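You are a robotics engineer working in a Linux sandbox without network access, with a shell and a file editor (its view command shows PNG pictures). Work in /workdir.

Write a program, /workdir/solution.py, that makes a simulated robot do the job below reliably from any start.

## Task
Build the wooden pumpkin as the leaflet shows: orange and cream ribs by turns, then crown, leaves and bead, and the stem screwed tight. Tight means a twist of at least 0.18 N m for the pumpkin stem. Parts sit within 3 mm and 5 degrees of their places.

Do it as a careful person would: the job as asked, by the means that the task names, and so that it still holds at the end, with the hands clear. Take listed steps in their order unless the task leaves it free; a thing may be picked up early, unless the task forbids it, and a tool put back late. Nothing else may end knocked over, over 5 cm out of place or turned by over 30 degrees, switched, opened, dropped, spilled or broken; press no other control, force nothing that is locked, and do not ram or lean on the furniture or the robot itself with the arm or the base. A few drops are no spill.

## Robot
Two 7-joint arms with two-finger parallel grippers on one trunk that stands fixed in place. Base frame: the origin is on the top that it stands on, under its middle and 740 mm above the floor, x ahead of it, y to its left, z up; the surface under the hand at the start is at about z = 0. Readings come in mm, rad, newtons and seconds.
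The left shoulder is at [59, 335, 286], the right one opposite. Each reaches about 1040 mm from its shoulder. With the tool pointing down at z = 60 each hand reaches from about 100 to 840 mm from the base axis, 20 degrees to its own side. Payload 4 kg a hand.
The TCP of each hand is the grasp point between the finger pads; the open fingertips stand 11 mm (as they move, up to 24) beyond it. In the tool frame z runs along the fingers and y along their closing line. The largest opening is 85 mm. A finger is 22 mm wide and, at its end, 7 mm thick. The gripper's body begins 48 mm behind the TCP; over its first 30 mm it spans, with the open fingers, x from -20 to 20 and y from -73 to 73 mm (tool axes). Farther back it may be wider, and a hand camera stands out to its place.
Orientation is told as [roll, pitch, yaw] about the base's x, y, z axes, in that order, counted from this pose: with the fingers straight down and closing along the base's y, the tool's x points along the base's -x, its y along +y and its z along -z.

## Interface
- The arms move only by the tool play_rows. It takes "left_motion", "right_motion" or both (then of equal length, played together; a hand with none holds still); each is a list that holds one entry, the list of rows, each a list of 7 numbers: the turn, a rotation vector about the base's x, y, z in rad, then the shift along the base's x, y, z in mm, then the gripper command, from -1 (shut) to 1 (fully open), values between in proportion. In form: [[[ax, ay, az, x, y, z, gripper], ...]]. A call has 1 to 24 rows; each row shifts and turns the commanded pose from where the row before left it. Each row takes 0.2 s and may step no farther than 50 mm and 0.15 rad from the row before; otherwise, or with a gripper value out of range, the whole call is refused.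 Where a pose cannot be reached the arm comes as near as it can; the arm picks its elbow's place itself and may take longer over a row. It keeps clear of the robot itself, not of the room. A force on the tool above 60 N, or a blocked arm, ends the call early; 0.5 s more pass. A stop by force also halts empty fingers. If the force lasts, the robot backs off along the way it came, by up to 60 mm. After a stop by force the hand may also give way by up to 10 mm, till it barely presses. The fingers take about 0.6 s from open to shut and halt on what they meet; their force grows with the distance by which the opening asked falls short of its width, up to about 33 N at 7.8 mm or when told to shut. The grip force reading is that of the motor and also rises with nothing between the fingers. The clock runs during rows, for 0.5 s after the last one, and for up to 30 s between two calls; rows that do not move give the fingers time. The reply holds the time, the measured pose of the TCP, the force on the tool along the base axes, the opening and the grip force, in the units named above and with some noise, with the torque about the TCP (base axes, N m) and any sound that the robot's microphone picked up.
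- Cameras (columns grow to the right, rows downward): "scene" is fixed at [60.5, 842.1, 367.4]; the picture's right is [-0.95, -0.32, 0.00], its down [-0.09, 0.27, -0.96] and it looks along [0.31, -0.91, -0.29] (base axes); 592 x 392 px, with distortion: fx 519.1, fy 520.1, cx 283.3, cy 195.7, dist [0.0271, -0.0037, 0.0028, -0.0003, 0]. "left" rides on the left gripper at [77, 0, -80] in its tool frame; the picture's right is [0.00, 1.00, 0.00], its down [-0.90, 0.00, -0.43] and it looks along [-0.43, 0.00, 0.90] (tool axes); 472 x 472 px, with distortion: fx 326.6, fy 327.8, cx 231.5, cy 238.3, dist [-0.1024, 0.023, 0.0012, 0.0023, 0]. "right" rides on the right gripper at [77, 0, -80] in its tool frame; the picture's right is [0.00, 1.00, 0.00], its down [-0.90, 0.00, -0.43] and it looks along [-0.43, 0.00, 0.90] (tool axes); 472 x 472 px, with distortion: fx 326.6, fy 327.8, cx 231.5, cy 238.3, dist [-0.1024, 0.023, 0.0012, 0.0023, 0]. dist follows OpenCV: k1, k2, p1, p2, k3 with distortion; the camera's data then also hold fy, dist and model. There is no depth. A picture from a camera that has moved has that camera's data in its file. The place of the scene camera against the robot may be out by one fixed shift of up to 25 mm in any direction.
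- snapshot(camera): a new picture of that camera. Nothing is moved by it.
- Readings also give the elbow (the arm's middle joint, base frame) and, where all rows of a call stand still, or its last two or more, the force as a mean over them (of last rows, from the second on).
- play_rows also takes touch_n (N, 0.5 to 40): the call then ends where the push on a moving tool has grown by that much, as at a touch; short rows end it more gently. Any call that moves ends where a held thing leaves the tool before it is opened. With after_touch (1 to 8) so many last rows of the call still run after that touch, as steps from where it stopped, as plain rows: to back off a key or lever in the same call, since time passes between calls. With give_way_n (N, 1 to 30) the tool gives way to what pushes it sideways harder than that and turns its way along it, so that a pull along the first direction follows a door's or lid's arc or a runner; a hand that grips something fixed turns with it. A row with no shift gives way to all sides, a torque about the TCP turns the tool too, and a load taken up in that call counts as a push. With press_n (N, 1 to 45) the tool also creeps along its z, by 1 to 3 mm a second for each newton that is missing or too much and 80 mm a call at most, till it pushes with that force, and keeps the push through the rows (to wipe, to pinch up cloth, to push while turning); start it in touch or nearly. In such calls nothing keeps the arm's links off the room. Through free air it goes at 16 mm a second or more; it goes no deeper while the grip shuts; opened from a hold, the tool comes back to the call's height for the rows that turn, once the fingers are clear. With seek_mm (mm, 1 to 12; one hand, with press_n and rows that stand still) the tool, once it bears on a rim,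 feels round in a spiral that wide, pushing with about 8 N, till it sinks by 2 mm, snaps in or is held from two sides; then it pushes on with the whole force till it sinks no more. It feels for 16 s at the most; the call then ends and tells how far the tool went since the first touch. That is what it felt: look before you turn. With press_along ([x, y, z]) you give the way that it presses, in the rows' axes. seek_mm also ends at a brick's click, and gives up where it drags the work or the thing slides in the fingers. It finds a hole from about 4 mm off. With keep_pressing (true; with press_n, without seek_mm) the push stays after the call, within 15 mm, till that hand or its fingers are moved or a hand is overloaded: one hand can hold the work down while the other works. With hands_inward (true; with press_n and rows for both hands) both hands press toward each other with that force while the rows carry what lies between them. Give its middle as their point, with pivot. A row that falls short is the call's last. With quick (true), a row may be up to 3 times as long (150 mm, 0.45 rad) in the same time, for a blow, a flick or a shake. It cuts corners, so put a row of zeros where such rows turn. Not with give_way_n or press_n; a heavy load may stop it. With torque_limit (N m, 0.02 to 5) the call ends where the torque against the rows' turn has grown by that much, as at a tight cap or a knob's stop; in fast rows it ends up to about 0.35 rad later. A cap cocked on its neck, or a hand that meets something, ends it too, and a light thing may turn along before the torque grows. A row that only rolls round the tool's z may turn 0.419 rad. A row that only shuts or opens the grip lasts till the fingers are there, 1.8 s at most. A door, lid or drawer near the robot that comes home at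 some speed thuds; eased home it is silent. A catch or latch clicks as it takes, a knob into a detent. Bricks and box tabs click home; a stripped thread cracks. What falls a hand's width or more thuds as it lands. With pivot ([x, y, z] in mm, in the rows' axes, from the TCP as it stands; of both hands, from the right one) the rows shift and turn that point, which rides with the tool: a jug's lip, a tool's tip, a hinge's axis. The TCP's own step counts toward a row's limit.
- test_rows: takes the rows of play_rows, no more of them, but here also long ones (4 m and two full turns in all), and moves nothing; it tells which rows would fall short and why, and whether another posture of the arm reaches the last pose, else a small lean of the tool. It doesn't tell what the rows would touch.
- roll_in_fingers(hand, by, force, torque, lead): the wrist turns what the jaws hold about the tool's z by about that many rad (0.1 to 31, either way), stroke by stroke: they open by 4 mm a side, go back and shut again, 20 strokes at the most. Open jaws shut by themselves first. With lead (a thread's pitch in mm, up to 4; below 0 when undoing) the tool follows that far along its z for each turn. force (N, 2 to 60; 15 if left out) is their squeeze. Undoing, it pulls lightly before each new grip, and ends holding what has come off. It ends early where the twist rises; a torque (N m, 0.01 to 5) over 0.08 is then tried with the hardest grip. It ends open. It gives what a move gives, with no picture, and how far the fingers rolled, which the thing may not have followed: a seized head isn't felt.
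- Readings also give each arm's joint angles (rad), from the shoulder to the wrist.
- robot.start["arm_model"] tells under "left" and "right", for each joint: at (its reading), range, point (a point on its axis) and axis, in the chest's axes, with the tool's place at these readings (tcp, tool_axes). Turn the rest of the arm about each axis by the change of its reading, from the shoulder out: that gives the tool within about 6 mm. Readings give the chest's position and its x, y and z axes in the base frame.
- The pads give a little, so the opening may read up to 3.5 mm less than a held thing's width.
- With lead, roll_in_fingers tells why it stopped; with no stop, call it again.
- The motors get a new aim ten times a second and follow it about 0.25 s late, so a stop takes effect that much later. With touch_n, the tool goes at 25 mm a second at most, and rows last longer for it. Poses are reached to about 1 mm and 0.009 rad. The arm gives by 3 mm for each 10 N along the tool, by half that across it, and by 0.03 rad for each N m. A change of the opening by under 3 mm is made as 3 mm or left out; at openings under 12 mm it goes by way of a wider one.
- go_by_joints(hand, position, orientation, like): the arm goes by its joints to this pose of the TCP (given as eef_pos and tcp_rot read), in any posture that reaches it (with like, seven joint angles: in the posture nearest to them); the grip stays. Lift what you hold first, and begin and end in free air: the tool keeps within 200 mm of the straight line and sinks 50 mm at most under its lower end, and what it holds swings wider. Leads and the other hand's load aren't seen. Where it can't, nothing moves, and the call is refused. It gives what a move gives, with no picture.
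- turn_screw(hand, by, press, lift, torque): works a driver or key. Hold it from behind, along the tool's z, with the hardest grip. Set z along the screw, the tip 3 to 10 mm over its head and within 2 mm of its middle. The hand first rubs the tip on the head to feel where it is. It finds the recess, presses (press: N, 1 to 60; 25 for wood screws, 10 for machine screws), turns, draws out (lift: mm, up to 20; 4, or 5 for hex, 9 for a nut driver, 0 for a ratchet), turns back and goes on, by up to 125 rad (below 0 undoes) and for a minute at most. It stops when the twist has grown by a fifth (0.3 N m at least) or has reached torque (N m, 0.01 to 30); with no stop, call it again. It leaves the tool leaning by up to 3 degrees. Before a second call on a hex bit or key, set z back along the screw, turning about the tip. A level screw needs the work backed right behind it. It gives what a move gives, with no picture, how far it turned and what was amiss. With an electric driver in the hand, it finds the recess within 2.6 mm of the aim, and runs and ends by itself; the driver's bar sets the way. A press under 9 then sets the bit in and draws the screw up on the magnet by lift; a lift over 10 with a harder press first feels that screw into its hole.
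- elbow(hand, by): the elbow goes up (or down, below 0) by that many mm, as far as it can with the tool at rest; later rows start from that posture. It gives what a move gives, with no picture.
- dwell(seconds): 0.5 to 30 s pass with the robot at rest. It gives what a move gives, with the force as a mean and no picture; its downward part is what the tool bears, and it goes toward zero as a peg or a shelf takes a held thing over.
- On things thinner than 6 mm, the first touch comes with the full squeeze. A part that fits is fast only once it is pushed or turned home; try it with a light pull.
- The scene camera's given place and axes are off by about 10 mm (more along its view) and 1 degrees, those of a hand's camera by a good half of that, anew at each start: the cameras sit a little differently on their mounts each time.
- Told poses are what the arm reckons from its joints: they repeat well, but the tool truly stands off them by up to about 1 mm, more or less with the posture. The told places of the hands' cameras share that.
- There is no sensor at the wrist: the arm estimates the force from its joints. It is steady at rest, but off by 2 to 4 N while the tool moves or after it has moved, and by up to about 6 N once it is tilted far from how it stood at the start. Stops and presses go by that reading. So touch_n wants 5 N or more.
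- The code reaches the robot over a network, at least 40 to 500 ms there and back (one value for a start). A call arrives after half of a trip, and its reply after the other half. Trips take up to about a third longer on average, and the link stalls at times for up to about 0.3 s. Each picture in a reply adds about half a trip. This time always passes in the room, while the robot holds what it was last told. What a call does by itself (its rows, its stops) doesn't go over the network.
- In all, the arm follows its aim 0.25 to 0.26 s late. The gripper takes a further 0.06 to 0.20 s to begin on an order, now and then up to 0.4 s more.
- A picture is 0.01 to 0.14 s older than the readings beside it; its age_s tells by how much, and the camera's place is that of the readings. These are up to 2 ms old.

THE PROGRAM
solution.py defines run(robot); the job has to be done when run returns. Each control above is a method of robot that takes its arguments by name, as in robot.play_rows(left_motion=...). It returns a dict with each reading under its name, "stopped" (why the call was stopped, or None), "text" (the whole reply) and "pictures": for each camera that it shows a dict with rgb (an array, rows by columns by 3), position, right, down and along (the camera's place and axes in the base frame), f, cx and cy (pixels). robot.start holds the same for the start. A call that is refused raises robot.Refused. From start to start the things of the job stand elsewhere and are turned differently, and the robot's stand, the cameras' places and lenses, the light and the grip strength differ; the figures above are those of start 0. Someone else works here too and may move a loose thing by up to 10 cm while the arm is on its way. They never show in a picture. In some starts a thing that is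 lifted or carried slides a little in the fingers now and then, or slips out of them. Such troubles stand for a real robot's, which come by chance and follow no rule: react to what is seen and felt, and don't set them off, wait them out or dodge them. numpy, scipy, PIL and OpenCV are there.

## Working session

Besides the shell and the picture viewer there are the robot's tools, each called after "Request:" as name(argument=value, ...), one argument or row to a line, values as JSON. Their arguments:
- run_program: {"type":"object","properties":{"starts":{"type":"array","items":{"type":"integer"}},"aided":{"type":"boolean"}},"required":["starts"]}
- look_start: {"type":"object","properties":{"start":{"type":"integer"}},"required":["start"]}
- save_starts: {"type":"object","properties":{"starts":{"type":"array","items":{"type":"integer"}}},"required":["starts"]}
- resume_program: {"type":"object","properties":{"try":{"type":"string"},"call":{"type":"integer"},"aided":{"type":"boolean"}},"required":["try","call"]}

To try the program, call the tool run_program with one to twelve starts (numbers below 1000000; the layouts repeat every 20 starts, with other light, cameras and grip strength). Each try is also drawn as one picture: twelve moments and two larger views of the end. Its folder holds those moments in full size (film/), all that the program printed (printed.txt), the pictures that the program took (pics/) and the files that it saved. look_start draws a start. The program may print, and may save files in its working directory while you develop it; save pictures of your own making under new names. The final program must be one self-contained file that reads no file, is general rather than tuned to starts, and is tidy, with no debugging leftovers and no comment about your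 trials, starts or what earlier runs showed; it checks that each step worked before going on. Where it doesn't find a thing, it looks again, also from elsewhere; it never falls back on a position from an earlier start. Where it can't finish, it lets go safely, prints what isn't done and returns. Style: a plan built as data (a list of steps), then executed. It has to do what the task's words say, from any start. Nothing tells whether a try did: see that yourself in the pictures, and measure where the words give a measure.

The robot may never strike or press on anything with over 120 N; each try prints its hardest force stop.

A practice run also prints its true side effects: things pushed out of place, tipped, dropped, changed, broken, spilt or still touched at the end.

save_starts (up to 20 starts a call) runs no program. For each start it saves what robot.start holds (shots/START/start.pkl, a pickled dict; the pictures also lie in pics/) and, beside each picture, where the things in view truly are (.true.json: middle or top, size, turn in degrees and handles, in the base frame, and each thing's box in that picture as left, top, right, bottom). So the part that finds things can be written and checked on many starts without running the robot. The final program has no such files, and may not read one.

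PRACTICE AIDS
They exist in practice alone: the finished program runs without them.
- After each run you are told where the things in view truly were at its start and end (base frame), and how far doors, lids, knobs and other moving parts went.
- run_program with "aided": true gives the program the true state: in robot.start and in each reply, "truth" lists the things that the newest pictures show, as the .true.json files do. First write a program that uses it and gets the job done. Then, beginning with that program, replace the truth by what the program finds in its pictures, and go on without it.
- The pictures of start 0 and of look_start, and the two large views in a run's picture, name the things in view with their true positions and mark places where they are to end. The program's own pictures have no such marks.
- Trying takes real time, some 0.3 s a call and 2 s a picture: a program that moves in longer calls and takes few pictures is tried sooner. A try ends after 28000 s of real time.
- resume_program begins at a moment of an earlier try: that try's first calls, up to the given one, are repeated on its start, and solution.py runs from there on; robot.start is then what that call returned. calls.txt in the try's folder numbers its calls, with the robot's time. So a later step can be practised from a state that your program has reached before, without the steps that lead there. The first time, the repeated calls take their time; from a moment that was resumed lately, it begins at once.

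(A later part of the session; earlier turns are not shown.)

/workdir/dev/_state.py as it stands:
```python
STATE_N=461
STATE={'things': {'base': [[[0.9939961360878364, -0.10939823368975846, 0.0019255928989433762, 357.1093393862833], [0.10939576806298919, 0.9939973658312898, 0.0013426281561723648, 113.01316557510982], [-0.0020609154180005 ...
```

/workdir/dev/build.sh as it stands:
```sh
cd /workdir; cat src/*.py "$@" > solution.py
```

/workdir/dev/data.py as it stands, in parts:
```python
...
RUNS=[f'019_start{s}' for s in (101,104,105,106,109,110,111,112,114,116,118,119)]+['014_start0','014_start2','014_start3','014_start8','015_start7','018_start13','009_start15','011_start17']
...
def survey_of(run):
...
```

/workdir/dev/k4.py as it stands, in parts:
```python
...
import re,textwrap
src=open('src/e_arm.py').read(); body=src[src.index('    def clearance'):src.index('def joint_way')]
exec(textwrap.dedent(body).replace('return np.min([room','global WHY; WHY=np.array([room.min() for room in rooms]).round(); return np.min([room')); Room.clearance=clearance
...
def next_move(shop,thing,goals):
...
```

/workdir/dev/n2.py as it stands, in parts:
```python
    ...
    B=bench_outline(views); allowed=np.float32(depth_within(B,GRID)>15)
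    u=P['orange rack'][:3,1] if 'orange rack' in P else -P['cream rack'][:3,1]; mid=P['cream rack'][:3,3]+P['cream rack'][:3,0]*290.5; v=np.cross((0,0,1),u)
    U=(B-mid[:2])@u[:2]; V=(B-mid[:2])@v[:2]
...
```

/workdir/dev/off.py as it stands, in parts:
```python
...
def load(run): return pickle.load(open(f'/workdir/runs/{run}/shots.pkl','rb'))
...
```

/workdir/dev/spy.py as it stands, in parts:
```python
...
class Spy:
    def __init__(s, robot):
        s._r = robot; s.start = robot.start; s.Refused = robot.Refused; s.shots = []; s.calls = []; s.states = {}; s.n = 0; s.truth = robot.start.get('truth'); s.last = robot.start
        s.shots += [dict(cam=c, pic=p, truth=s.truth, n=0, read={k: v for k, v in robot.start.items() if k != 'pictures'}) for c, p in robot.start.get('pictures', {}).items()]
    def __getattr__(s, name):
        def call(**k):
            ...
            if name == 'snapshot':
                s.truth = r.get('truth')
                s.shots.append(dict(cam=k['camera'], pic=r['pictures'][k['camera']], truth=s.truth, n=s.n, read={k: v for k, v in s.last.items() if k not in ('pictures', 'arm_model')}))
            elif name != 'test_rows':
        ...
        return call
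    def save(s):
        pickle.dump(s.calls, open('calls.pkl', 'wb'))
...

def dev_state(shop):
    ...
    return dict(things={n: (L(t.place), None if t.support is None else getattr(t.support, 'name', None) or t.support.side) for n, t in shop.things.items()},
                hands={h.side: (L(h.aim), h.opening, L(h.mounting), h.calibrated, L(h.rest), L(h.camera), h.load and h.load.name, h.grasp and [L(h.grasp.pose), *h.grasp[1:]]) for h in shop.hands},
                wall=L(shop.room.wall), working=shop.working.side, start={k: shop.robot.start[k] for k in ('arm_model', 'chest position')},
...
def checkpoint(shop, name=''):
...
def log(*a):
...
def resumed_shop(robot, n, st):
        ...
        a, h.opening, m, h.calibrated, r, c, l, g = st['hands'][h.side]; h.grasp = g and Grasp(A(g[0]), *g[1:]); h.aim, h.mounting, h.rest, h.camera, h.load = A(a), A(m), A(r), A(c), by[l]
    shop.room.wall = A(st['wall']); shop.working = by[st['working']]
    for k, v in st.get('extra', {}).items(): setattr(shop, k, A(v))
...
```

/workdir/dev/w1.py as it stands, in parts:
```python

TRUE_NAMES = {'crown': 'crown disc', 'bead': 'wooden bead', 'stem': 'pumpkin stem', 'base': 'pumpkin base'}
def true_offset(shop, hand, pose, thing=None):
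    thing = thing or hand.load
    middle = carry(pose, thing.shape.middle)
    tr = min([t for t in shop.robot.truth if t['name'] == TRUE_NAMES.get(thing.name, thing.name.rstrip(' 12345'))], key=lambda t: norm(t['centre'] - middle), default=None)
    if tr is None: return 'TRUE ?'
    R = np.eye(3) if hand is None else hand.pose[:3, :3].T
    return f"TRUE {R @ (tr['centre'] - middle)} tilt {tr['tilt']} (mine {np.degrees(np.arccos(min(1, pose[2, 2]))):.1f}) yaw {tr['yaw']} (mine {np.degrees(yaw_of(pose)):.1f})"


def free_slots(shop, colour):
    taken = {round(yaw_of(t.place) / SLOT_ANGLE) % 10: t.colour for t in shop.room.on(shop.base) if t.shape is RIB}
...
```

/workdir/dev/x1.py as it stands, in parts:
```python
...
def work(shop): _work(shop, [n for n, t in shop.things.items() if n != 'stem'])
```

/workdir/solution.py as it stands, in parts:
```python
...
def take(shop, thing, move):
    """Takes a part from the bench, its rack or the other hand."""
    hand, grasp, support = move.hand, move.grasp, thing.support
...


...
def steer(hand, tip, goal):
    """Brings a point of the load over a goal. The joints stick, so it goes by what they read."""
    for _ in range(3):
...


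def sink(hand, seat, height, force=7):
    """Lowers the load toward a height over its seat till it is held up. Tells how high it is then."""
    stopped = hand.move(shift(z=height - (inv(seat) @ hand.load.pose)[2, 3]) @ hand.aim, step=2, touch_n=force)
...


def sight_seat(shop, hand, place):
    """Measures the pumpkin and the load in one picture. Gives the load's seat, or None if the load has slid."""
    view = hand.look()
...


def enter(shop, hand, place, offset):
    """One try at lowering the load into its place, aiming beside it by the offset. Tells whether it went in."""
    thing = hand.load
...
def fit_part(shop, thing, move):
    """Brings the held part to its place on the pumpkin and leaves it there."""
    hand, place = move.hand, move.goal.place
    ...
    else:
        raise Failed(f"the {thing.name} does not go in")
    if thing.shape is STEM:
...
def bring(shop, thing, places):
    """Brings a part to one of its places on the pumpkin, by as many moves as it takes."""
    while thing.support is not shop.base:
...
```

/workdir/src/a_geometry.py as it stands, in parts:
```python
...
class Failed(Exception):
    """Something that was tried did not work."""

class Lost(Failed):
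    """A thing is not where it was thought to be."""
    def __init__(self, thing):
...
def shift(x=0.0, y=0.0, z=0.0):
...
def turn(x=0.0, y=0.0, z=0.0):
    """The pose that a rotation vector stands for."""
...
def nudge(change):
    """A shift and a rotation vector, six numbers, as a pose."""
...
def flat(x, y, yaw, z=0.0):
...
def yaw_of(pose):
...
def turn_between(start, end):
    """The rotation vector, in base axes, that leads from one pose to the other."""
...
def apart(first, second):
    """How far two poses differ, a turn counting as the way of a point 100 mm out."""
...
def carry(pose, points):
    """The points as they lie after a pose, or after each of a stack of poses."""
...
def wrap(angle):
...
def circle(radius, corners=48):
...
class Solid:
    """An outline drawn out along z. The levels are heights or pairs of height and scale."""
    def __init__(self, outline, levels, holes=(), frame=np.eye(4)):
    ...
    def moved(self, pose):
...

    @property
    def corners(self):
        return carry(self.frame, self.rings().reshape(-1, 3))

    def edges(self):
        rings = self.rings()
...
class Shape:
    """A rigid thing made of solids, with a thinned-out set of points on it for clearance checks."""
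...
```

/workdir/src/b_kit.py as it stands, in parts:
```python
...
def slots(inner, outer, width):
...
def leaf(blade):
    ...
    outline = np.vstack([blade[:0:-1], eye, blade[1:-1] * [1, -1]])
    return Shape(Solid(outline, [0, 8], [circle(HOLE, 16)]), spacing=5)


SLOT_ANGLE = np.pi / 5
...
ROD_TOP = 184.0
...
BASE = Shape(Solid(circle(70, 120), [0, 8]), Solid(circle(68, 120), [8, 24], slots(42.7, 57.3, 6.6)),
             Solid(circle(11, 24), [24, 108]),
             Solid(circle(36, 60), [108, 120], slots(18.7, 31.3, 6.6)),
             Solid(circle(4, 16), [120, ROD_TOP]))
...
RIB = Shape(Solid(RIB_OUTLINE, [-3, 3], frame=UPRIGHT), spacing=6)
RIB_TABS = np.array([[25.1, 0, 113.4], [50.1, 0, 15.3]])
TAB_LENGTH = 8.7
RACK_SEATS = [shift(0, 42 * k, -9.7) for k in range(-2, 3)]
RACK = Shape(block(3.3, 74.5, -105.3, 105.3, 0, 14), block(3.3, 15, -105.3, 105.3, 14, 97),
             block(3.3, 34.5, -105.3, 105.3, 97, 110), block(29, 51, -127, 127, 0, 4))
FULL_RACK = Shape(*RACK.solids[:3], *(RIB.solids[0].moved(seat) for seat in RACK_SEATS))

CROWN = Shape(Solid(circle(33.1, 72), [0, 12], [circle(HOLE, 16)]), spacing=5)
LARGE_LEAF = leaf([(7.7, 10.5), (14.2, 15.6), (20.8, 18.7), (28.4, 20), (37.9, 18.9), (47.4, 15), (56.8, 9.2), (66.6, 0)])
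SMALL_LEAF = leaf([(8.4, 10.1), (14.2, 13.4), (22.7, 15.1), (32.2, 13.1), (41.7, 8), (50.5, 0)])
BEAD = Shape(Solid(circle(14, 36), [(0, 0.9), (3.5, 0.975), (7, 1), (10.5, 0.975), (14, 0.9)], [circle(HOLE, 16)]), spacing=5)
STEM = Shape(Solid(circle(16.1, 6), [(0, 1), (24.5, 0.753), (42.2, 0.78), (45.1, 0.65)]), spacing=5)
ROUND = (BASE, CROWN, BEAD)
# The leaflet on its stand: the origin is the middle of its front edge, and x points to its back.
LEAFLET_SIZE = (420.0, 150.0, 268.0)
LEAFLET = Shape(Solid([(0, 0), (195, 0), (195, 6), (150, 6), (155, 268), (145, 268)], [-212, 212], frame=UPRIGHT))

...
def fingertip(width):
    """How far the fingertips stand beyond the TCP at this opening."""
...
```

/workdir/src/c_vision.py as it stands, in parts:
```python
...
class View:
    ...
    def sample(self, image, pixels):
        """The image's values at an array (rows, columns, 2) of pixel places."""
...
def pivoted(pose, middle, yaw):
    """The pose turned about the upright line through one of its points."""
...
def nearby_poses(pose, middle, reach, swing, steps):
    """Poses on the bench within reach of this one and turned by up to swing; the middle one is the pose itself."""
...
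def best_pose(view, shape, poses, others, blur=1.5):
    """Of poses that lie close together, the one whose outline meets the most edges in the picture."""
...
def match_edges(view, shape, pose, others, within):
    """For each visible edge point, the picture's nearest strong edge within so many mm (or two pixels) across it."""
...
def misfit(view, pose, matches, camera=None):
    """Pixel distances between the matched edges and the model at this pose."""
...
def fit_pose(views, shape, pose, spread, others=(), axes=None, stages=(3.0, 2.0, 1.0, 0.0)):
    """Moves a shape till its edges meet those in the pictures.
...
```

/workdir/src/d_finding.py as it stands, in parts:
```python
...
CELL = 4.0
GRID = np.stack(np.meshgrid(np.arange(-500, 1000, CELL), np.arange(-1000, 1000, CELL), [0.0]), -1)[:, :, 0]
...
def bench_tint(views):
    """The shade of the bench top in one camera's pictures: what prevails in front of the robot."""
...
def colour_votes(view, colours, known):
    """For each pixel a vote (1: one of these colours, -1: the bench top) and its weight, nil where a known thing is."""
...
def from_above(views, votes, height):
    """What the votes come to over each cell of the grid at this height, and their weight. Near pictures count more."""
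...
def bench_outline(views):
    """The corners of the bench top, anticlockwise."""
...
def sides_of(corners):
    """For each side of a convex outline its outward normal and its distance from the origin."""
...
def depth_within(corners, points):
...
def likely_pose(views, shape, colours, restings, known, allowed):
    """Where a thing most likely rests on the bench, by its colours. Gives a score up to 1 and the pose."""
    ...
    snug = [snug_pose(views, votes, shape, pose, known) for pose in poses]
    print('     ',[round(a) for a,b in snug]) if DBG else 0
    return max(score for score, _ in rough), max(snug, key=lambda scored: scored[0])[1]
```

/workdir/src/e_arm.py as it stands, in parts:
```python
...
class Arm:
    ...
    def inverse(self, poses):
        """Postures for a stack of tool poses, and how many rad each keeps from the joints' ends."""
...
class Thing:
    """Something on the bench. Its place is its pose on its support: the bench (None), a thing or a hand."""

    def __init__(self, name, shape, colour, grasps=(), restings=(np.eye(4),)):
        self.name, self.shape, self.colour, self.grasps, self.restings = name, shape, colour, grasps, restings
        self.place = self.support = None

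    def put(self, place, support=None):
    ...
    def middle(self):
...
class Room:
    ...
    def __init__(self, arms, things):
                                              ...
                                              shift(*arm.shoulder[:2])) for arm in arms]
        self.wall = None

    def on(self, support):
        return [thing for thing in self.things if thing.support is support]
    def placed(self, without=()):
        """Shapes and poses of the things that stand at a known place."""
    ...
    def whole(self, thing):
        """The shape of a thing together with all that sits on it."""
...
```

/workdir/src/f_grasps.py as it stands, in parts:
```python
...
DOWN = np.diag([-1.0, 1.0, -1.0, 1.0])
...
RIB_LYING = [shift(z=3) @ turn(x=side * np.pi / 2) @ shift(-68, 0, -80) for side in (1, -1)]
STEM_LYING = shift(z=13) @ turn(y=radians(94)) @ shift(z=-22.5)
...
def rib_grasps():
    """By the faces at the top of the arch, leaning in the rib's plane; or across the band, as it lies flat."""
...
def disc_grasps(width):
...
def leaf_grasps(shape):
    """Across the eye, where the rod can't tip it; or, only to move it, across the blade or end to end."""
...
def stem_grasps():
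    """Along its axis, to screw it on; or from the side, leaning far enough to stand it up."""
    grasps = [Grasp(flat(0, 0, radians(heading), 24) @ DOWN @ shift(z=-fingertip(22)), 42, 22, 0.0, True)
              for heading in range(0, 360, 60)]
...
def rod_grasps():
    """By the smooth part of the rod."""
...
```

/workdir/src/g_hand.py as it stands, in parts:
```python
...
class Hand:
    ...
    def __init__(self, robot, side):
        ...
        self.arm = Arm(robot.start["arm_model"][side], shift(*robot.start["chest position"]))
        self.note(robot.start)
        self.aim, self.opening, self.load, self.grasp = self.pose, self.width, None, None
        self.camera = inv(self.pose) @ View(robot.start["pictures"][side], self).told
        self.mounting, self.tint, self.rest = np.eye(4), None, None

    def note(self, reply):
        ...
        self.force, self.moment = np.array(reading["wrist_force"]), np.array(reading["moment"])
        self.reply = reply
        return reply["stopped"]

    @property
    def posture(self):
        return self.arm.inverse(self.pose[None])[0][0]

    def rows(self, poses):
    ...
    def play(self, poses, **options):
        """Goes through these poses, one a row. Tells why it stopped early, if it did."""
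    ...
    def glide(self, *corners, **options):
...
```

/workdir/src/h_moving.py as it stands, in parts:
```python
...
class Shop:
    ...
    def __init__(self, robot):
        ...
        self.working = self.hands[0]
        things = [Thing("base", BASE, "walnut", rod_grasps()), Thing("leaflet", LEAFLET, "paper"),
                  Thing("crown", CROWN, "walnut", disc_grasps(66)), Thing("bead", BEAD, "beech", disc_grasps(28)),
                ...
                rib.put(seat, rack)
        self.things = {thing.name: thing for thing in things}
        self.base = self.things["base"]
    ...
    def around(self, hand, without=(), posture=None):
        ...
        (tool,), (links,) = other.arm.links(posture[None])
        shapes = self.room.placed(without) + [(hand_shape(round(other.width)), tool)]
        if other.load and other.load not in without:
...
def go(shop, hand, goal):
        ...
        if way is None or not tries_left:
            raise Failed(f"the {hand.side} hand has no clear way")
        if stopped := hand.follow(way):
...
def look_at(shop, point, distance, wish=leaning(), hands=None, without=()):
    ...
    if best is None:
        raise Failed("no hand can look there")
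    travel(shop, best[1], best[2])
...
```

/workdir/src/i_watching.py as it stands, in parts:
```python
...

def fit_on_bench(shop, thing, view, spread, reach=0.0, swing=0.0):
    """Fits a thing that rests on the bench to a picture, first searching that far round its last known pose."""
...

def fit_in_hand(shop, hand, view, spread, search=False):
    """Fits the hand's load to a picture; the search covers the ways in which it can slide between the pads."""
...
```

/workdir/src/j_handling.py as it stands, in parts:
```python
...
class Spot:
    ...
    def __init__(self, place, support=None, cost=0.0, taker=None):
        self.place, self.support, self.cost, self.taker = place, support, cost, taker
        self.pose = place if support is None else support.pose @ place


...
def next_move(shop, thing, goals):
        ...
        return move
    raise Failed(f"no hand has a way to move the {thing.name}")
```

View /tmp/a.png

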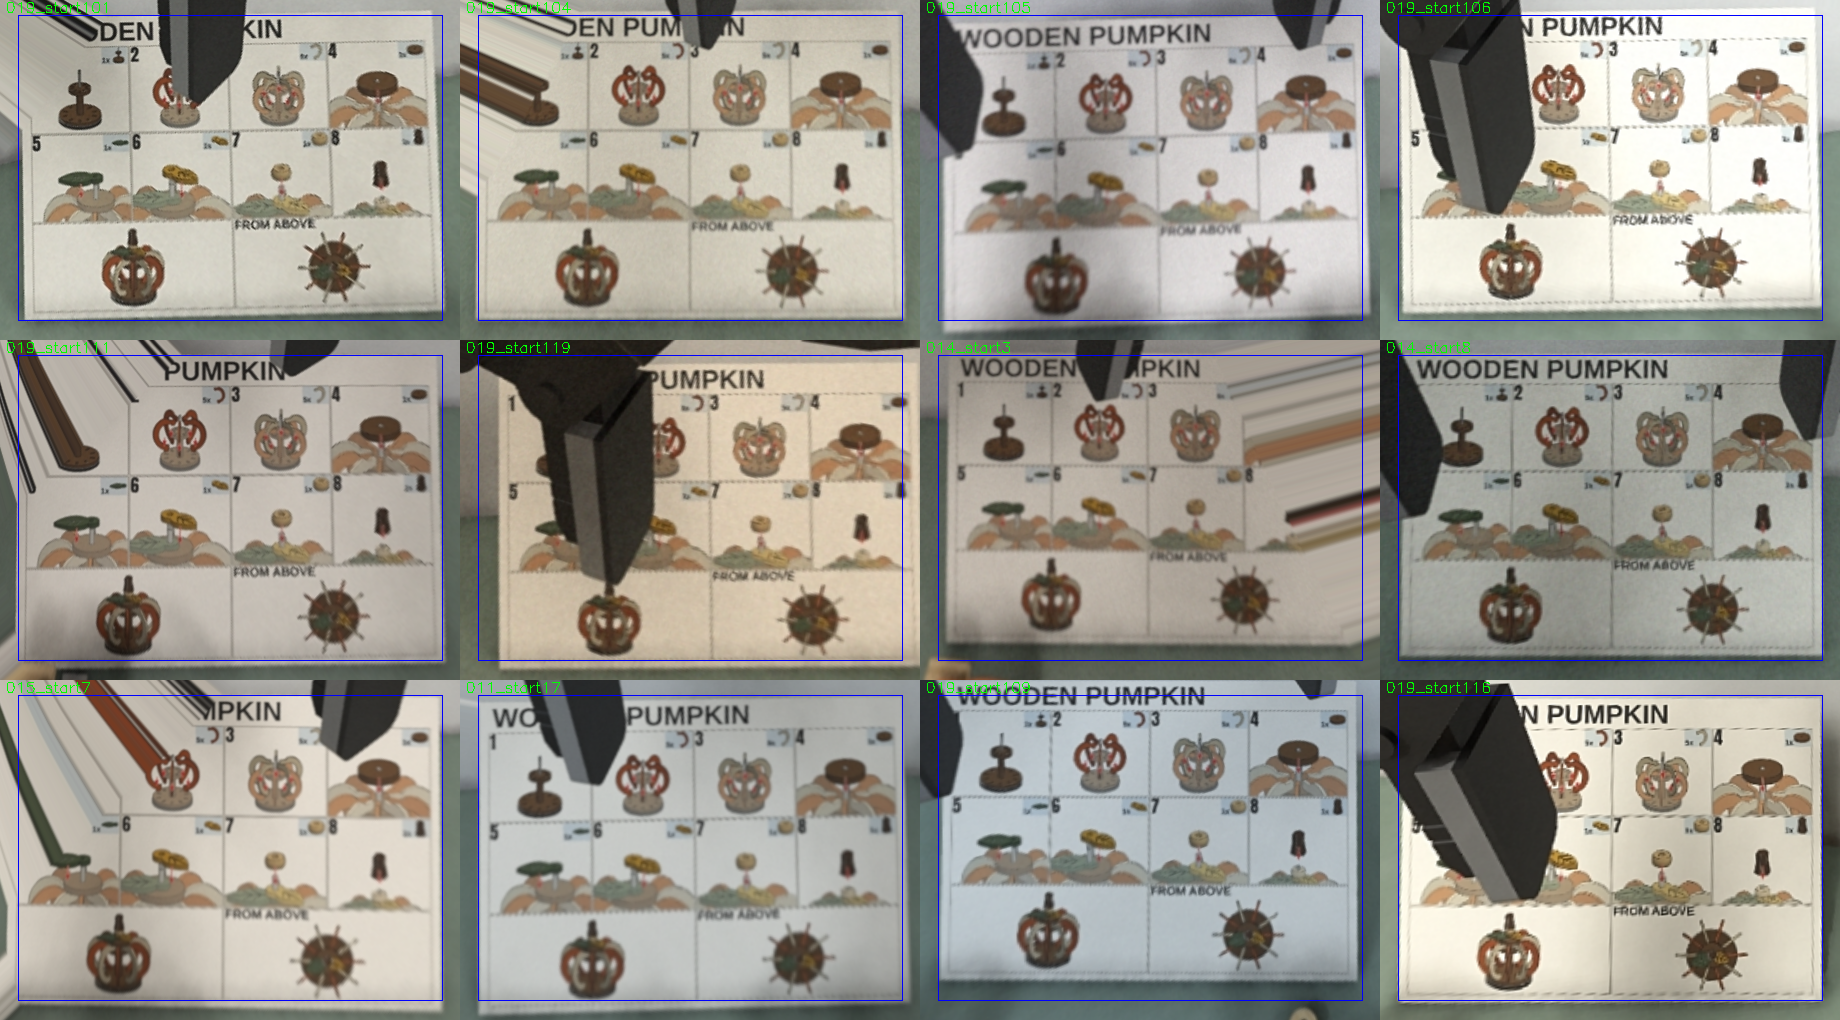

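View /workdir/start0/pics/000_scene.png

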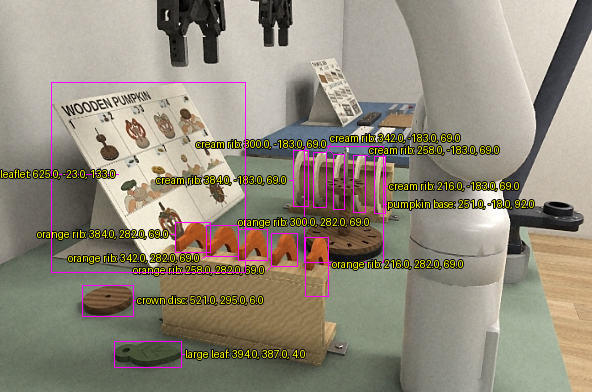

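```bash
cd /workdir
python - <<'E'
p='src/d_finding.py'; s=open(p).read()
s=s.replace("    print('     ',[round(a) for a,b in snug]) if DBG else 0\n","")
open(p,'w').write(s)

p='src/b_kit.py'; s=open(p).read()
s=s.replace("FULL_RACK = Shape(*RACK.solids[:3], *(RIB.solids[0].moved(seat) for seat in RACK_SEATS))\n","")
s=s.replace("LEAFLET_SIZE = (420.0, 150.0, 268.0)\n","")
s=s.replace("spacing=5)\n\nROUND","spacing=5)\nROUND")
open(p,'w').write(s)

p='src/e_arm.py'; s=open(p).read()
s=s.replace('''    def __init__(self, name, shape, colour, grasps=(), restings=(np.eye(4),)):
        self.name, self.shape, self.colour, self.grasps, self.restings = name, shape, colour, grasps, restings
        self.place = self.support = None
''','''    def __init__(self, name, shape, colours, grasps=(), restings=(np.eye(4),)):
        self.name, self.shape, self.colours, self.grasps, self.restings = name, shape, colours, grasps, restings
        self.place = self.support = self.seat = None
''')
s=s.replace('''        self.wall = None

''','''        self.bench, self.wall, self.unsure = None, None, []

''')
open(p,'w').write(s)

p='src/g_hand.py'; s=open(p).read()
s=s.replace("self.mounting, self.tint, self.rest = np.eye(4), None, None","self.mounting, self.calibrated, self.tint, self.rest = np.eye(4), False, None, None")
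s=s.replace('''        self.note(robot.start)
        self.aim, self.opening, self.load, self.grasp = self.pose, self.width, None, None
''','''        self.load = self.grasp = None
        self.note(robot.start)
        self.aim, self.opening = self.pose, self.width
''')
s=s.replace('''        self.reply = reply
        return reply["stopped"]
''','''        self.reply = reply
        if self.load and not self.opening and (self.width < self.grasp.width / 2 or "left the tool" in str(reply["stopped"])):
            thing, self.load, self.aim = self.load, None, self.pose
            thing.put(thing.pose)
            raise Lost(thing)
        return reply["stopped"]
''')
open(p,'w').write(s)

p='src/h_moving.py'; s=open(p).read()
a=s.index('        things = [Thing("base"'); b=s.index('        self.things = {')
s=s[:a]+'''        things = [Thing("leaflet", LEAFLET, ["paper"]), Thing("base", BASE, ["walnut"], rod_grasps()),
                  Thing("crown", CROWN, ["walnut"], disc_grasps(66)), Thing("bead", BEAD, ["beech"], disc_grasps(28)),
                  Thing("large leaf", LARGE_LEAF, ["green"], leaf_grasps(LARGE_LEAF)),
                  Thing("small leaf", SMALL_LEAF, ["yellow"], leaf_grasps(SMALL_LEAF)),
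                  Thing("stem", STEM, ["bark"], stem_grasps(), [STEM_LYING, np.eye(4)])]
        for colour, shown in (("orange", ["orange"]), ("cream", ["cream", "beech"])):
            things.append(rack := Thing(f"{colour} rack", RACK, shown))
            for number, seat in enumerate(RACK_SEATS, 1):
                things.append(rib := Thing(f"{colour} rib {number}", RIB, [colour], rib_grasps(), RIB_LYING))
                rib.put(seat, rack)
'''+s[b:]
s=s.replace("shapes = self.room.placed(without) + [(hand_shape","shapes = self.room.placed(without) + self.room.unsure + [(hand_shape")
open(p,'w').write(s)

p='src/i_watching.py'; s=open(p).read()
a=s.index('def fit_on_bench'); b=s.index('def fit_in_hand')
s=s[:a]+'''def fit_on_bench(shop, thing, view, reach=0.0, swing=0.0):
    """Fits a thing that rests on the bench to a picture, first searching that far round its last known pose."""
    shape, others, pose = shop.room.whole(thing), in_the_way(shop, thing), thing.pose
    if thing.shape in (BASE, RACK):
        pose = flat(*pose[:2, 3], yaw_of(pose))
        spread = (3, 3, 1, 0.003, 0.003, 0.05) if view.hand.calibrated else (8, 8, 8, 0.02, 0.02, 0.1)
    else:
        spread = (3, 3, 0, 0, 0, 0.1 * (shape not in ROUND))
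    if reach:
        poses = nearby_poses(pose, shape.middle, reach, swing * (spread[5] > 0), int(reach / 1.7))
        pose = best_pose(view, shape, poses, others)
    return fit_pose([view], shape, pose, spread, others)


def seen(fit):
    return fit.share > 0.5 and fit.count >= 25


def calibrate(shop, hand):
    """Finds how the hand's camera sits on its mount, from pictures of the base from several sides."""
    base, views, poses = shop.base, [], []
    hand.grip(85)
    for lean, distance in [((0, 0), 290), ((-20, 0), 250), ((0, 20), 240), ((20, 0), 250), ((0, -20), 290), ((-20, 0), 240)]:
        view = look_at(shop, carry(base.pose, (0, 0, 60)), distance, leaning(lean, views), [hand], family(shop, base))
        fit = fit_on_bench(shop, base, view, 20, SLOT_ANGLE / 2)
        log("   calibrate", hand.side, round(fit.share, 2), fit.count, fit.pose[:3, 3])
        if not seen(fit):
            raise Lost(base)
        views.append(view)
        poses.append(fit.pose @ turn(z=SLOT_ANGLE * round(wrap(yaw_of(base.pose) - yaw_of(fit.pose)) / SLOT_ANGLE)))
        base.put(flat(*poses[-1][:2, 3], yaw_of(poses[-1])))
    shape, others = shop.room.whole(base), in_the_way(shop, base)
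    matches = [match_edges(view, shape, pose, others, 0) for view, pose in zip(views, poses)]

    def errors(guess):
        pose, mounting = base.pose @ flat(*guess[:3]), nudge(guess[3:])
        return np.concatenate([found.weight * misfit(view, pose, found, view.told @ mounting)
                               for view, found in zip(views, matches)] + [guess[3:] / [10, 10, 10, 0.02, 0.02, 0.02]])

    guess = np.zeros(9)
    for tolerance in (5.0, 0.6):
        result = least_squares(errors, guess, loss="soft_l1", f_scale=tolerance, x_scale="jac")
        guess = result.x
    log("   mounting", guess[3:6], 1000 * guess[6:], np.quantile(np.abs(result.fun), 0.8))
    if np.quantile(np.abs(result.fun), 0.8) > 1.0:
        raise Failed("the pictures of the base do not agree")
    base.put(base.pose @ flat(*guess[:3]))
    hand.mounting, hand.calibrated = nudge(guess[3:]), True


def measure(shop, thing, view):
    """Takes the pose of a thing on the bench from a close picture."""
    fit = fit_on_bench(shop, thing, view, 8 * (thing.shape not in (BASE, RACK)), 0.15)
    log("   measure", thing.name, round(fit.share, 2), fit.count, (inv(thing.pose) @ fit.pose)[:3, 3], 1000 * turn_between(thing.pose, fit.pose))
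    if not seen(fit):
        raise Lost(thing)
    thing.put(fit.pose)


def sits(shop, thing, view):
    """Whether a part is to be seen in its seat."""
    fit = fit_pose([view], thing.shape, thing.seat.pose, (1, 1, 3, 0.03, 0.03, 0.03), in_the_way(shop, thing))
    off = inv(thing.seat.pose) @ fit.pose
    log("   sits", thing.name, round(fit.share, 2), fit.count, carry(off, thing.shape.middle) - thing.shape.middle, 1000 * turn_between(np.eye(4), off), true_offset(shop, None, thing.seat.pose, thing))
    return fit.share > 0.72 and fit.count >= 20 and abs(carry(off, thing.shape.middle)[2] - thing.shape.middle[2]) < 3.5


'''+s[b:]
open(p,'w').write(s)

p='src/j_handling.py'; s=open(p).read()
s=s.replace('''        self.pose = place if support is None else support.pose @ place
''','''
    @property
    def pose(self):
        return self.place if self.support is None else self.support.pose @ self.place
''')
open(p,'w').write(s)
E
cat > src/j_finding_again.py <<'E'


# ------------------------------------------------------------------ looking for things

# Where the hands look round from before anything is known: ahead, aside, up, the first yaw and the lean in degrees.
LOOKOUTS = [(350, 170, 440, 20, -8), (280, 190, 480, 50, 8)]
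PUMPKIN_RANGE = Shape(Solid(circle(200, 24), [0, 215]))


def look_round(hand, lookout):
    """Pictures all round from high over the bench."""
    (x, y, z, first_yaw, lean), outward, views = lookout, np.sign(hand.arm.shoulder[1]), []
    poses = [flat(x, outward * y, outward * radians(yaw), z) @ turn(y=radians(lean)) @ DOWN for yaw in range(first_yaw, 331, 70)]
    for posture in hand.arm.inverse(np.array([*poses, flat(320, outward * 270, outward * np.pi, 430) @ DOWN]))[0]:
        if stopped := hand.follow([hand.posture, posture]):
            raise Failed(stopped)
        if len(views) < len(poses):
            views.append(hand.look())
    return views


def guess_pose(shop, thing, views, allowed=1.0):
    """Where the pictures' colours put a thing, or None."""
    allowed = np.float32(depth_within(shop.room.bench, GRID) > 12) * allowed
    shape = BASE if thing is shop.base else shop.room.whole(thing)
    score, pose = likely_pose(views, shape, thing.colours, thing.restings, shop.room.placed(family(shop, thing)), allowed)
    log("   guess", thing.name, round(score, 2), carry(pose, shape.middle), round(np.degrees(yaw_of(pose))))
    return pose if score > 0.3 else None


def size_up(shop, views, names):
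    """Finds the bench, these big things and the wall behind the leaflet. Tells whether all were found."""
    room, things = shop.room, [shop.things[name] for name in names]
    room.bench = bench_outline(views)
    for thing in things:
        thing.put(guess_pose(shop, thing, views))
    if any(thing.pose is None for thing in things):
        return False
    room.wall = max(sides_of(room.bench), key=lambda side: side[:3] @ shop.things["leaflet"].pose[:3, 0]) - (0, 0, 0, 8)
    choose_rests(shop)
    return True


def colour_share(view, thing):
    """How much of a thing's middle plane shows its colours."""
    pixels = view.pixels(carry(thing.pose, thing.shape.points))
    return view.sample(colour_votes(view, thing.colours, []), pixels[None])[0, :, 0].mean()


def settle(shop, thing, view, pose):
    """Fits a thing to a close picture from a guess, which may be turned end for end or, for the base, by some slots."""
    before, fits = thing.pose, []
    ways = 10 if thing is shop.base and shop.room.on(thing) else 1 if thing.shape in ROUND else 2
    for way in range(ways):
        thing.put(pivoted(pose, thing.shape.middle, 2 * np.pi * way / ways))
        fit = fit_on_bench(shop, thing, view, 15, SLOT_ANGLE / 2 if thing is shop.base else 0.25)
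        thing.put(fit.pose)
        fits.append((fit.share + 0.2 * sum(colour_share(view, part) for part in shop.room.on(thing)), fit))
    fit = max(fits, key=lambda scored: scored[0])[1]
    log("   settle", thing.name, [(round(a, 2), round(b.share, 2), b.count) for a, b in fits], true_offset(shop, None, fit.pose, thing))
    thing.put(fit.pose if fit.share > 0.6 and seen(fit) else before)
    return thing.place is fit.pose


def least_seen(shop, thing, views, hope):
    """The point of the bench round which most hope is left that the pictures have not ruled out."""
    known = shop.room.placed(family(shop, thing))
    weight = from_above(views, [colour_votes(view, thing.colours, known) for view in views], 0)[1]
    left = hope * np.exp(-weight / 0.5) * (shop.room.distance(GRID + (0, 0, 5), known + shop.room.fixed, 20) > 10)
    return GRID.reshape(-1, 3)[(cv2.GaussianBlur(left, (0, 0), 50 / CELL) * (left > 0.3 * hope)).argmax()]


def search(shop, thing, views=()):
    """Finds a thing on the bench: in the given pictures, else round its last place, else where no picture has shown."""
    views, allowed = list(views), np.ones(GRID.shape[:2], np.float32)
    hope = 1.0 * (depth_within(shop.room.bench, GRID) > 12)
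    if thing.pose is not None:
        hope /= 1 + (norm((GRID - thing.middle)[..., :2], axis=-1) / 150) ** 4
    for _ in range(20):
        pose = guess_pose(shop, thing, views, allowed) if views else None
        point = least_seen(shop, thing, views, hope) if pose is None else carry(pose, thing.shape.middle)
        distance = 400 if pose is None else 190 + norm(thing.shape.high - thing.shape.middle)
        distance += 140 * bool(shop.room.unsure)
        log("   search", thing.name, "at", point, distance, "call", shop.robot.n)
        with suppress(NoWay):
            views.append(look_at(shop, point, distance, leaning(unlike=views[-1:]), without=family(shop, thing)))
            if pose is not None and settle(shop, thing, views[-1], pose):
                return
        near = norm((GRID - point)[..., :2], axis=-1) < 30
        hope[near] = 0
        allowed[near] *= 1 if pose is None else 0.6
    raise NoWay(f"the {thing.name} is not to be found")


def find_again(shop, thing):
    """Finds a thing that has been moved or has slipped from the fingers."""
    if thing is shop.base:
        shop.room.unsure = [(PUMPKIN_RANGE, thing.pose)]
        for hand in shop.hands:
            rest(shop, hand)
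    elif thing.seat and norm((thing.pose - thing.seat.pose)[:2, 3]) < 40:
        thing.put(thing.seat.place, thing.seat.support)
        view = look_at(shop, thing.middle, 250, leaning((0, 20)), without=[thing])
        measure(shop, thing.support, view)
        if sits(shop, thing, view):
            return
    if thing.shape not in (BASE, RACK):
        thing.put(flat(*thing.middle[:2], 0) @ thing.restings[0])
        thing.seat = None
    search(shop, thing)
    shop.room.unsure = []
E
python - <<'E'
p='/workdir/src/a_geometry.py'; s=open(p).read()
s=s.replace('''class Lost(Failed):''','''class NoWay(Failed):
    """There is no way to do something."""


class Lost(Failed):''')
open(p,'w').write(s)
p='/workdir/src/h_moving.py'; s=open(p).read()
s=s.replace('raise Failed(f"the {hand.side} hand has no clear way")','raise NoWay(f"the {hand.side} hand has no clear way")').replace('raise Failed("no hand can look there")','raise NoWay("no hand can look there")')
open(p,'w').write(s)
p='/workdir/src/j_handling.py'; s=open(p).read()
s=s.replace('raise Failed(f"no hand has a way','raise NoWay(f"no hand has a way')
open(p,'w').write(s)
p='/workdir/src/f_grasps.py'; s=open(p).read()
s=s.replace('shift(z=-fingertip(22)), 42, 22, 0.0, True)','shift(z=-fingertip(27)), 46, 27, 0.0, True)')
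open(p,'w').write(s)
E
```

```text
(no output)
```

```bash
cd /workdir; cat > src/k_fitting.py <<'E'


# ------------------------------------------------------------------ taking, passing and fitting parts

def close_on(shop, thing, hand, grasp):
    """Brings a hand to a part, by a last look at it, and shuts the fingers on it."""
    hand.grip(grasp.opening)
    travel(shop, hand, thing.pose @ grasp.pose @ STAND_OFF)
    if thing.support not in shop.hands:
        measure(shop, thing.support or thing, hand.look())
    tool = thing.pose @ grasp.pose
    hand.glide(tool @ shift(z=-32))
    if hand.move(tool, step=5, touch_n=9) and apart(hand.pose, tool) > 4:
        raise Lost(thing)
    hand.grip(0)
    log("   gripped", hand.width, grasp.width, hand.force)
    if abs(hand.width - grasp.width) > 0.2 * grasp.width + 2:
        hand.grip(grasp.opening)
        raise Lost(thing)


def take(shop, thing, move):
    """Takes a part from the bench, its rack or the other hand."""
    hand, grasp, support = move.hand, move.grasp, thing.support
    close_on(shop, thing, hand, grasp)
    pose, place = thing.pose, inv(hand.pose) @ thing.pose
    closing = turn(*np.cross(place[:3, :3] @ grasp.pose[:3, 1], (0, 1, 0)))
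    thing.put(shift(y=-(closing @ place @ grasp.pose)[1, 3]) @ closing @ place, hand)
    hand.load, hand.grasp = thing, grasp
    if support in shop.hands:
        let_go(support)
    else:
        way = way_out(thing, pose, support, hand.aim)
        hand.glide(way[1], step=5)
        hand.glide(way[-1])


def let_go(hand):
    hand.load = None
    hand.grip(min(hand.width + 10, 85))
    hand.glide(hand.aim @ STAND_OFF)


def know_hold(shop, hand, view):
    if not check_hold(shop, hand, view):
        look_from_side(shop, hand)
        check_hold(shop, hand, hand.look())


def pass_on(shop, thing, move):
    travel(shop, move.hand, move.goal.pose @ inv(thing.place))
    know_hold(shop, move.hand, move.hand.look())
    take(shop, thing, move.goal.taker)


def set_down(shop, thing, move):
    hand, pose = move.hand, move.goal.pose
    travel(shop, hand, way_out(thing, pose, None, pose @ inv(thing.place))[-1])
    know_hold(shop, hand, hand.look())
    hand.glide(shift(z=8) @ pose @ inv(thing.place), step=10)
    hand.move(shift(z=-10) @ hand.aim, step=2, touch_n=6)
    thing.put(pose)
    let_go(hand)
    measure(shop, thing, hand.look())


def steer(hand, tip, goal):
    """Brings a point of the load over a goal. The joints stick, so it goes by what they read."""
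    for _ in range(3):
        error = (goal - carry(hand.load.pose, tip))[:2]
        if norm(error) < 0.35:
            break
        hand.glide(shift(*error * (0.9 if norm(error) > 1 else 0.7)) @ hand.aim)


def height_over(seat, hand):
    return (inv(seat) @ hand.load.pose)[2, 3]


def sink(hand, seat, height, force=7):
    """Lowers the load toward a height over its seat till it is held up. Tells how high it is then."""
    stopped = hand.move(shift(z=height - height_over(seat, hand)) @ hand.aim, step=2, touch_n=force)
    log("      sink to", round(height, 1), carry(inv(seat) @ hand.load.pose, RIB_TABS).ravel() - RIB_TABS.ravel() if hand.load.shape is RIB else (inv(seat) @ hand.load.pose)[:3, 3], hand.force, bool(stopped))
    return height_over(seat, hand)


def feel_for_hole(hand, seat):
    """Slides a part that bears on the rod's end round until the rod finds its hole. Tells how high it is then."""
    hand.play([hand.aim] * 2, press_n=8, press_along=[0, 0, -1], seek_mm=3)
    hand.aim = hand.pose
    log("      seek", (inv(seat) @ hand.load.pose)[:3, 3], hand.force, hand.reply["stopped"], hand.reply["text"][-300:].split("\n")[-2:])
    return height_over(seat, hand)


def sight_seat(shop, hand, place):
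    """Measures the pumpkin and the load in one picture. Gives the load's seat, or None if the load has slid."""
    view = hand.look()
    measure(shop, shop.base, view)
    return shop.base.pose @ place if check_hold(shop, hand, view) else None


def enter(shop, hand, place, offset):
    """One try at lowering the load into its place, aiming beside it by the offset. Tells whether it went in."""
    thing = hand.load
    tip, entry = (RIB_TABS.mean(0), TAB_LENGTH) if thing.shape is RIB else (np.zeros(3), ROD_TOP - place[2, 3])
    if hand.move(shift(z=entry + 12) @ shop.base.pose @ place @ inv(thing.place), step=5, touch_n=8):
        return False
    seat = sight_seat(shop, hand, place)
    if seat is None or hand.move(seat @ shift(*offset, entry + 3) @ inv(thing.place), step=3, touch_n=7):
        return False
    steer(hand, tip, carry(seat @ shift(*offset), tip))
    if thing.shape is RIB:
        if sink(hand, seat, -2.5) > 2.5:
            return False
        seat = sight_seat(shop, hand, place)
        return seat is not None and norm((carry(inv(seat) @ thing.pose, tip) - tip)[:2]) < 2.5
    if sink(hand, seat, entry - 10) > entry - 2.5 and feel_for_hole(hand, seat) > entry - 2.5:
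        return False
    end = 8 if thing.shape is CROWN else -2.5
    return thing.shape is STEM or height_over(seat, hand) < end + 4 or sink(hand, seat, end, 12) < end + 6


# Each try: the offset to aim at, and whether the other hand first looks at a rib from the side.
TRIES = [((0, 0), False), ((0, 0), True), ((-1.2, 0), False), ((1.2, 0), False), ((0, 1.2), True), ((0, -1.2), False),
         ((-1.2, 1.2), True), ((1.2, -1.2), False), ((1.2, 1.2), False), ((-1.2, -1.2), True), ((-2.4, 0), False), ((2.4, 0), False)]


def fit_part(shop, thing, move):
    """Brings the held part to its place on the pumpkin and leaves it there."""
    hand, place = move.hand, move.goal.place

    def hover():
        seat = shop.base.pose @ place
        return way_out(thing, seat, shop.base, seat @ inv(thing.place))[-1]

    above = shift(z=ROD_TOP + 20 - carry(hover() @ thing.place, thing.shape.points)[:, 2].min()) @ hover()
    if thing.shape is RIB and room_along(shop, hand, [above], hand.width, shop.around(hand), carried_points(hand)) > 5:
        travel(shop, hand, above)
        sight_seat(shop, hand, place)
    travel(shop, hand, hover())
    thing.seat = move.goal
    slid = sight_seat(shop, hand, place) is None
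    for offset, look_first in TRIES:
        if slid or look_first and thing.shape is RIB:
            look_from_side(shop, hand)
        if enter(shop, hand, place, offset):
            break
        hand.glide(shift(z=14) @ hand.aim, hover(), step=7)
        slid = sight_seat(shop, hand, place) is None
    else:
        raise Failed(f"the {thing.name} does not go in")
    thing.put(place, shop.base)
    let_go(hand)
    view = hand.look()
    measure(shop, shop.base, view)
    if not sits(shop, thing, view):
        raise Lost(thing)


def bring(shop, thing, places):
    """Brings a part to one of its places on the pumpkin, by as many moves as it takes."""
    while thing.support is not shop.base:
        move = next_move(shop, thing, [Spot(place, shop.base) for place in places(shop, thing)])
        log(thing.name, move.hand.side, "cost", round(move.cost, 2), "to", "hand" if move.goal.taker else "base" if move.goal.support else move.goal.place[:3, 3], "call", shop.robot.n, "t", shop.robot.last["time"], "cpu", round(time.process_time()))
        if move.hand.load is None:
            thing.seat = thing.support and Spot(thing.place, thing.support)
            take(shop, thing, move)
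        (pass_on if move.goal.taker else fit_part if move.goal.support else set_down)(shop, thing, move)
        checkpoint(shop, thing.name)


def tighten(shop, stem):
    """Screws the stem down until the twist has risen well past what is asked."""
    move = choose_move(shop, stem, None, [stem.seat], [(hand, stem.grasps) for hand in shop.hands])
    if move is None:
        raise NoWay("no hand has a way to the stem")
    hand = move.hand
    close_on(shop, stem, hand, move.grasp)
    for _ in range(10):
        stopped = hand.note(shop.robot.roll_in_fingers(hand=hand.side, by=31, force=20, torque=0.26, lead=1.0))
        log("   roll", stopped, hand.pose[:3, 3], hand.moment, hand.reply["text"].split("\n")[-2:], hand.reply["time"])
        if stopped:
            break
    hand.aim, hand.opening = hand.pose, hand.width
    let_go(hand)
    view = hand.look()
    measure(shop, shop.base, view)
    stem.seat = Spot(shift(z=-4) @ stem.place, shop.base)
    sits(shop, stem, view)
E
cat > src/l_plan.py <<'E'


# ------------------------------------------------------------------ the plan

def withdraw(shop, hand):
    """Draws a hand back from close quarters: a load straight up, empty fingers back the way they point."""
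    if room_along(shop, hand, [hand.pose], hand.width, shop.around(hand), carried_points(hand)) < 10:
        hand.move(shift(z=60) @ hand.aim if hand.load else hand.aim @ shift(z=-60), step=6)


def persist(shop, action, tries=8):
    """Does something until it has worked, setting things right after each mishap."""
    lost = []
    for tries_left in reversed(range(tries)):
        try:
            while lost:
                find_again(shop, lost[-1])
                lost.pop()
            return action()
        except Failed as mishap:
            log("MISHAP", repr(mishap), "call", shop.robot.n)
            checkpoint(shop, "mishap")
            if isinstance(mishap, NoWay) or not tries_left:
                raise
            if isinstance(mishap, Lost) and mishap.thing not in lost:
                lost.append(mishap.thing)
            withdraw(shop, shop.working)


def survey(shop):
    """Finds everything on the bench, and how the hands' cameras sit."""
    for hand in shop.hands:
        outward = np.sign(hand.arm.shoulder[1])
        hand.glide(shift(z=50) @ hand.aim, step=30)
        hand.swing_to(flat(320, outward * 270, outward * radians(30), 430) @ DOWN)
    views = []
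    for lookout in LOOKOUTS:
        for hand in shop.hands:
            views += look_round(hand, lookout)
            hand.tint = bench_tint([view for view in views if view.hand is hand])
        if size_up(shop, views, ["leaflet", "base", "orange rack", "cream rack"]):
            break
    else:
        raise NoWay("the leaflet, the base and the racks are not all to be seen")
    for hand in reversed(shop.hands):
        persist(shop, partial(calibrate, shop, hand))
    size_up(shop, views, ["leaflet"])
    for name in ("orange rack", "cream rack", "crown", "large leaf", "small leaf", "bead", "stem"):
        persist(shop, partial(search, shop, shop.things[name], views))


def free_slots(shop, rib):
    """The slots in which this rib keeps the colours by turns."""
    taken = {round(yaw_of(part.place) / SLOT_ANGLE) % 10: part.colours for part in shop.room.on(shop.base)}
    return [turn(z=slot * SLOT_ANGLE) for slot in range(10) if slot not in taken
            and all((colours == rib.colours) == ((slot - other) % 2 == 0) for other, colours in taken.items())]


def on_rod(height, reference="orange rib 1", angles=range(0, 360, 15)):
    """The places on the rod at this height, pointing at these angles from a part that is already fitted."""
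    return lambda shop, part: [flat(0, 0, yaw_of(shop.things[reference].place) + radians(angle), height) for angle in angles]


Step = namedtuple("Step", "action part details")
PLAN = [
    *(Step(bring, f"{colour} rib {number}", [free_slots]) for colour in ("orange", "cream") for number in range(1, 6)),
    Step(bring, "crown", [on_rod(134)]),
    Step(bring, "large leaf", [on_rod(146, "orange rib 1", range(206, 566, 72))]),
    Step(bring, "small leaf", [on_rod(154, "large leaf", [131])]),
    Step(bring, "bead", [on_rod(162)]),
    Step(bring, "stem", [on_rod(180)]),
    Step(tighten, "stem", []),
]


def stand_clear(shop):
    """Puts down whatever a hand still holds and takes both hands away from the work."""
    for hand in shop.hands:
        with suppress(Failed, shop.robot.Refused):
            withdraw(shop, hand)
            if thing := hand.load:
                if move := choose_move(shop, thing, None, free_stops(shop, thing), holds_of(shop, thing, None)):
                    set_down(shop, thing, move)
            rest(shop, hand)


def run(robot):
    robot = Spy(robot)
    try:
        shop, to_do = Shop(robot) if "STATE" not in globals() else resumed_shop(robot, STATE_N, STATE), list(PLAN)
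        try:
            if "STATE" not in globals():
                survey(shop)
                checkpoint(shop, "surveyed")
            while to_do and not globals().get("SURVEY_ONLY"):
                action, part, details = to_do[0]
                persist(shop, partial(action, shop, shop.things[part], *details))
                to_do.pop(0)
        except (Failed, robot.Refused) as reason:
            print(f"Stopped: {reason}. Not done:", ", ".join(f"{step.action.__name__} {step.part}" for step in to_do))
            log("STOPPED", reason)
            robot.save()
        if shop.room.wall is not None:
            stand_clear(shop)
    finally:
        robot.save()
E
python - <<'E'
p='/workdir/dev/spy.py'; s=open(p).read()
s=s.replace("hands={h.side: (L(h.aim), h.opening, L(h.mounting), h.calibrated,","seats={n: t.seat and (L(t.seat.place), t.seat.support.name) for n, t in shop.things.items()}, bench=L(shop.room.bench), tints=[L(h.tint) for h in shop.hands],\n                hands={h.side: (L(h.aim), h.opening, L(h.mounting), h.calibrated,")
s=s.replace("    shop.room.wall = A(st['wall'])","    for n, v in st['seats'].items(): shop.things[n].seat = v and Spot(A(v[0]), by[v[1]])\n    for h, t in zip(shop.hands, st['tints']): h.tint = A(t)\n    shop.room.bench = A(st['bench']); shop.room.wall = A(st['wall'])")
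s=s.replace("""                s.truth = r.get('truth')
""","""                s.truth = r.get('truth') or []; s.watch()
""")
s=s.replace("""    def save(s):""","""    def watch(s):
        for t in s.truth:
            if 'rib' not in t['name']:
                old = s.where.get(t['name']); c = np.array([*t['centre'], t['yaw']]); s.where[t['name']] = (s.n, c)
                if old and max(old[1][2], c[2]) < (100 if 'base' in t['name'] else 30) and (norm(old[1][:2] - c[:2]) > 4 or 'base' in t['name'] and abs(old[1][3] - c[3]) > 2): log('   MOVED', t['name'], old, s.n, c)
    def save(s):""").replace("s.states = {};","s.states = {}; s.where = {};")
s+='''
TRUE_NAMES = {'crown': 'crown disc', 'bead': 'wooden bead', 'stem': 'pumpkin stem', 'base': 'pumpkin base'}
def true_offset(shop, hand, pose, thing=None):
    thing = thing or hand.load
    if thing.shape is RACK: pose, thing = pose @ RACK_SEATS[2], shop.room.on(thing)[0] if shop.room.on(thing) else thing
    middle = carry(pose, thing.shape.middle)
    tr = min([t for t in shop.robot.truth or [] if t['name'] == TRUE_NAMES.get(thing.name, thing.name.rstrip(' 12345'))], key=lambda t: norm(t['centre'] - middle), default=None)
    if tr is None: return 'TRUE ?'
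    R = np.eye(3) if hand is None else hand.pose[:3, :3].T
    return f"TRUE {R @ (tr['centre'] - middle)} tilt {tr['tilt']} (mine {np.degrees(np.arccos(min(1, pose[2, 2]))):.1f}) yaw {tr['yaw']} (mine {np.degrees(yaw_of(pose)):.1f})"
'''
open(p,'w').write(s)
E
echo 'SURVEY_ONLY=1' > dev/so.py
cat > dev/n6.py <<'E'
exec(open('dev/data.py').read())
log=print; true_offset=lambda *a:''
for i in map(int,sys.argv[1:]):
    run=RUNS[i]; shop,views,P=survey_of(run); T=shop.things
    for h in shop.hands: h.tint=bench_tint([v for v in views if v.hand is h])
    print(size_up(shop,views,["leaflet", "base", "orange rack", "cream rack"]),shop.room.wall)
    t0=time.time(); hope=1.0*(depth_within(shop.room.bench,GRID)>12)
    print(least_seen(shop,T['large leaf'],views,hope),P['large leaf'][:3,3],time.time()-t0)
    p=guess_pose(shop,T['crown'],views); print(time.time()-t0)
    v=min(views,key=lambda v:norm(v.pixels(p[None,:3,3])[0]-200)); print(settle(shop,T['crown'],v,p),time.time()-t0)
    p=T['orange rack'].pose;v=min(views,key=lambda v:norm(v.pixels(p[None,:3,3])[0]-200)); print(settle(shop,T['orange rack'],v,p),time.time()-t0)
E
export OMP_NUM_THREADS=1; timeout 300 python dev/n6.py 4 19 12;  sh dev/build.sh dev/spy.py dev/so.py; python -c "import solution"
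```

```text
   guess leaflet 0.42 [576.12 257.89 134.  ] -3
   guess base 0.79 [214.25 356.4   92.  ] 0
   guess orange rack 0.5 [303.53 547.78  66.85] -92
   guess cream rack 0.56 [300.    58.68  66.85] 87
True [  1.    -0.01   0.   771.52]
[300. 688.   0.] [229.39 641.54   0.  ] 0.5142638683319092
   guess crown 0.46 [ 86.11 580.72   6.  ] 0
1.155263900756836
   settle crown [(1.0, 1.0, 55)] 
True 1.189211368560791
   settle orange rack [(np.float32(1.65), 0.9, 971), (np.float32(1.15), 0.58, 529)] 
True 2.114159107208252
   guess leaflet 0.53 [529.79  13.74 134.  ] -47
   guess base 0.92 [405.35 211.04  92.  ] 0
   guess orange rack 0.54 [561.39 413.63  66.85] -137
   guess cream rack 0.6 [224.36  79.08  66.85] 45
True [  0.7   -0.71   0.   568.64]
[624. 540.   0.] [672.44 615.4    0.  ] 0.4774768352508545
   guess crown 0.69 [373.01 591.28   6.  ] 0
1.0954439640045166
   settle crown [(0.99, 0.99, 103)] 
True 1.1245152950286865
   settle orange rack [(np.float32(1.6), 0.85, 941), (np.float32(0.73), 0.46, 424)] 
True 1.954585075378418
   guess leaflet 0.6 [625.35 -19.03 134.  ] 2
   guess base 0.84 [247.6 -16.   92. ] 0
   guess orange rack 0.52 [300.   297.85  66.85] -91
   guess cream rack 0.6 [ 298.49 -192.82   66.85] 91
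True [  1.  -0.   0. 780.]
[696. 676.   0.] [419.47 394.3    0.  ] 0.4678459167480469
   guess crown 0.64 [518.02 300.72   6.  ] 0
1.0768792629241943
   settle crown [(1.0, 1.0, 104)] 
True 1.1056976318359375
   settle orange rack [(np.float32(1.54), 0.79, 809), (np.float32(0.65), 0.4, 376)] 
True 1.8846309185028076
```

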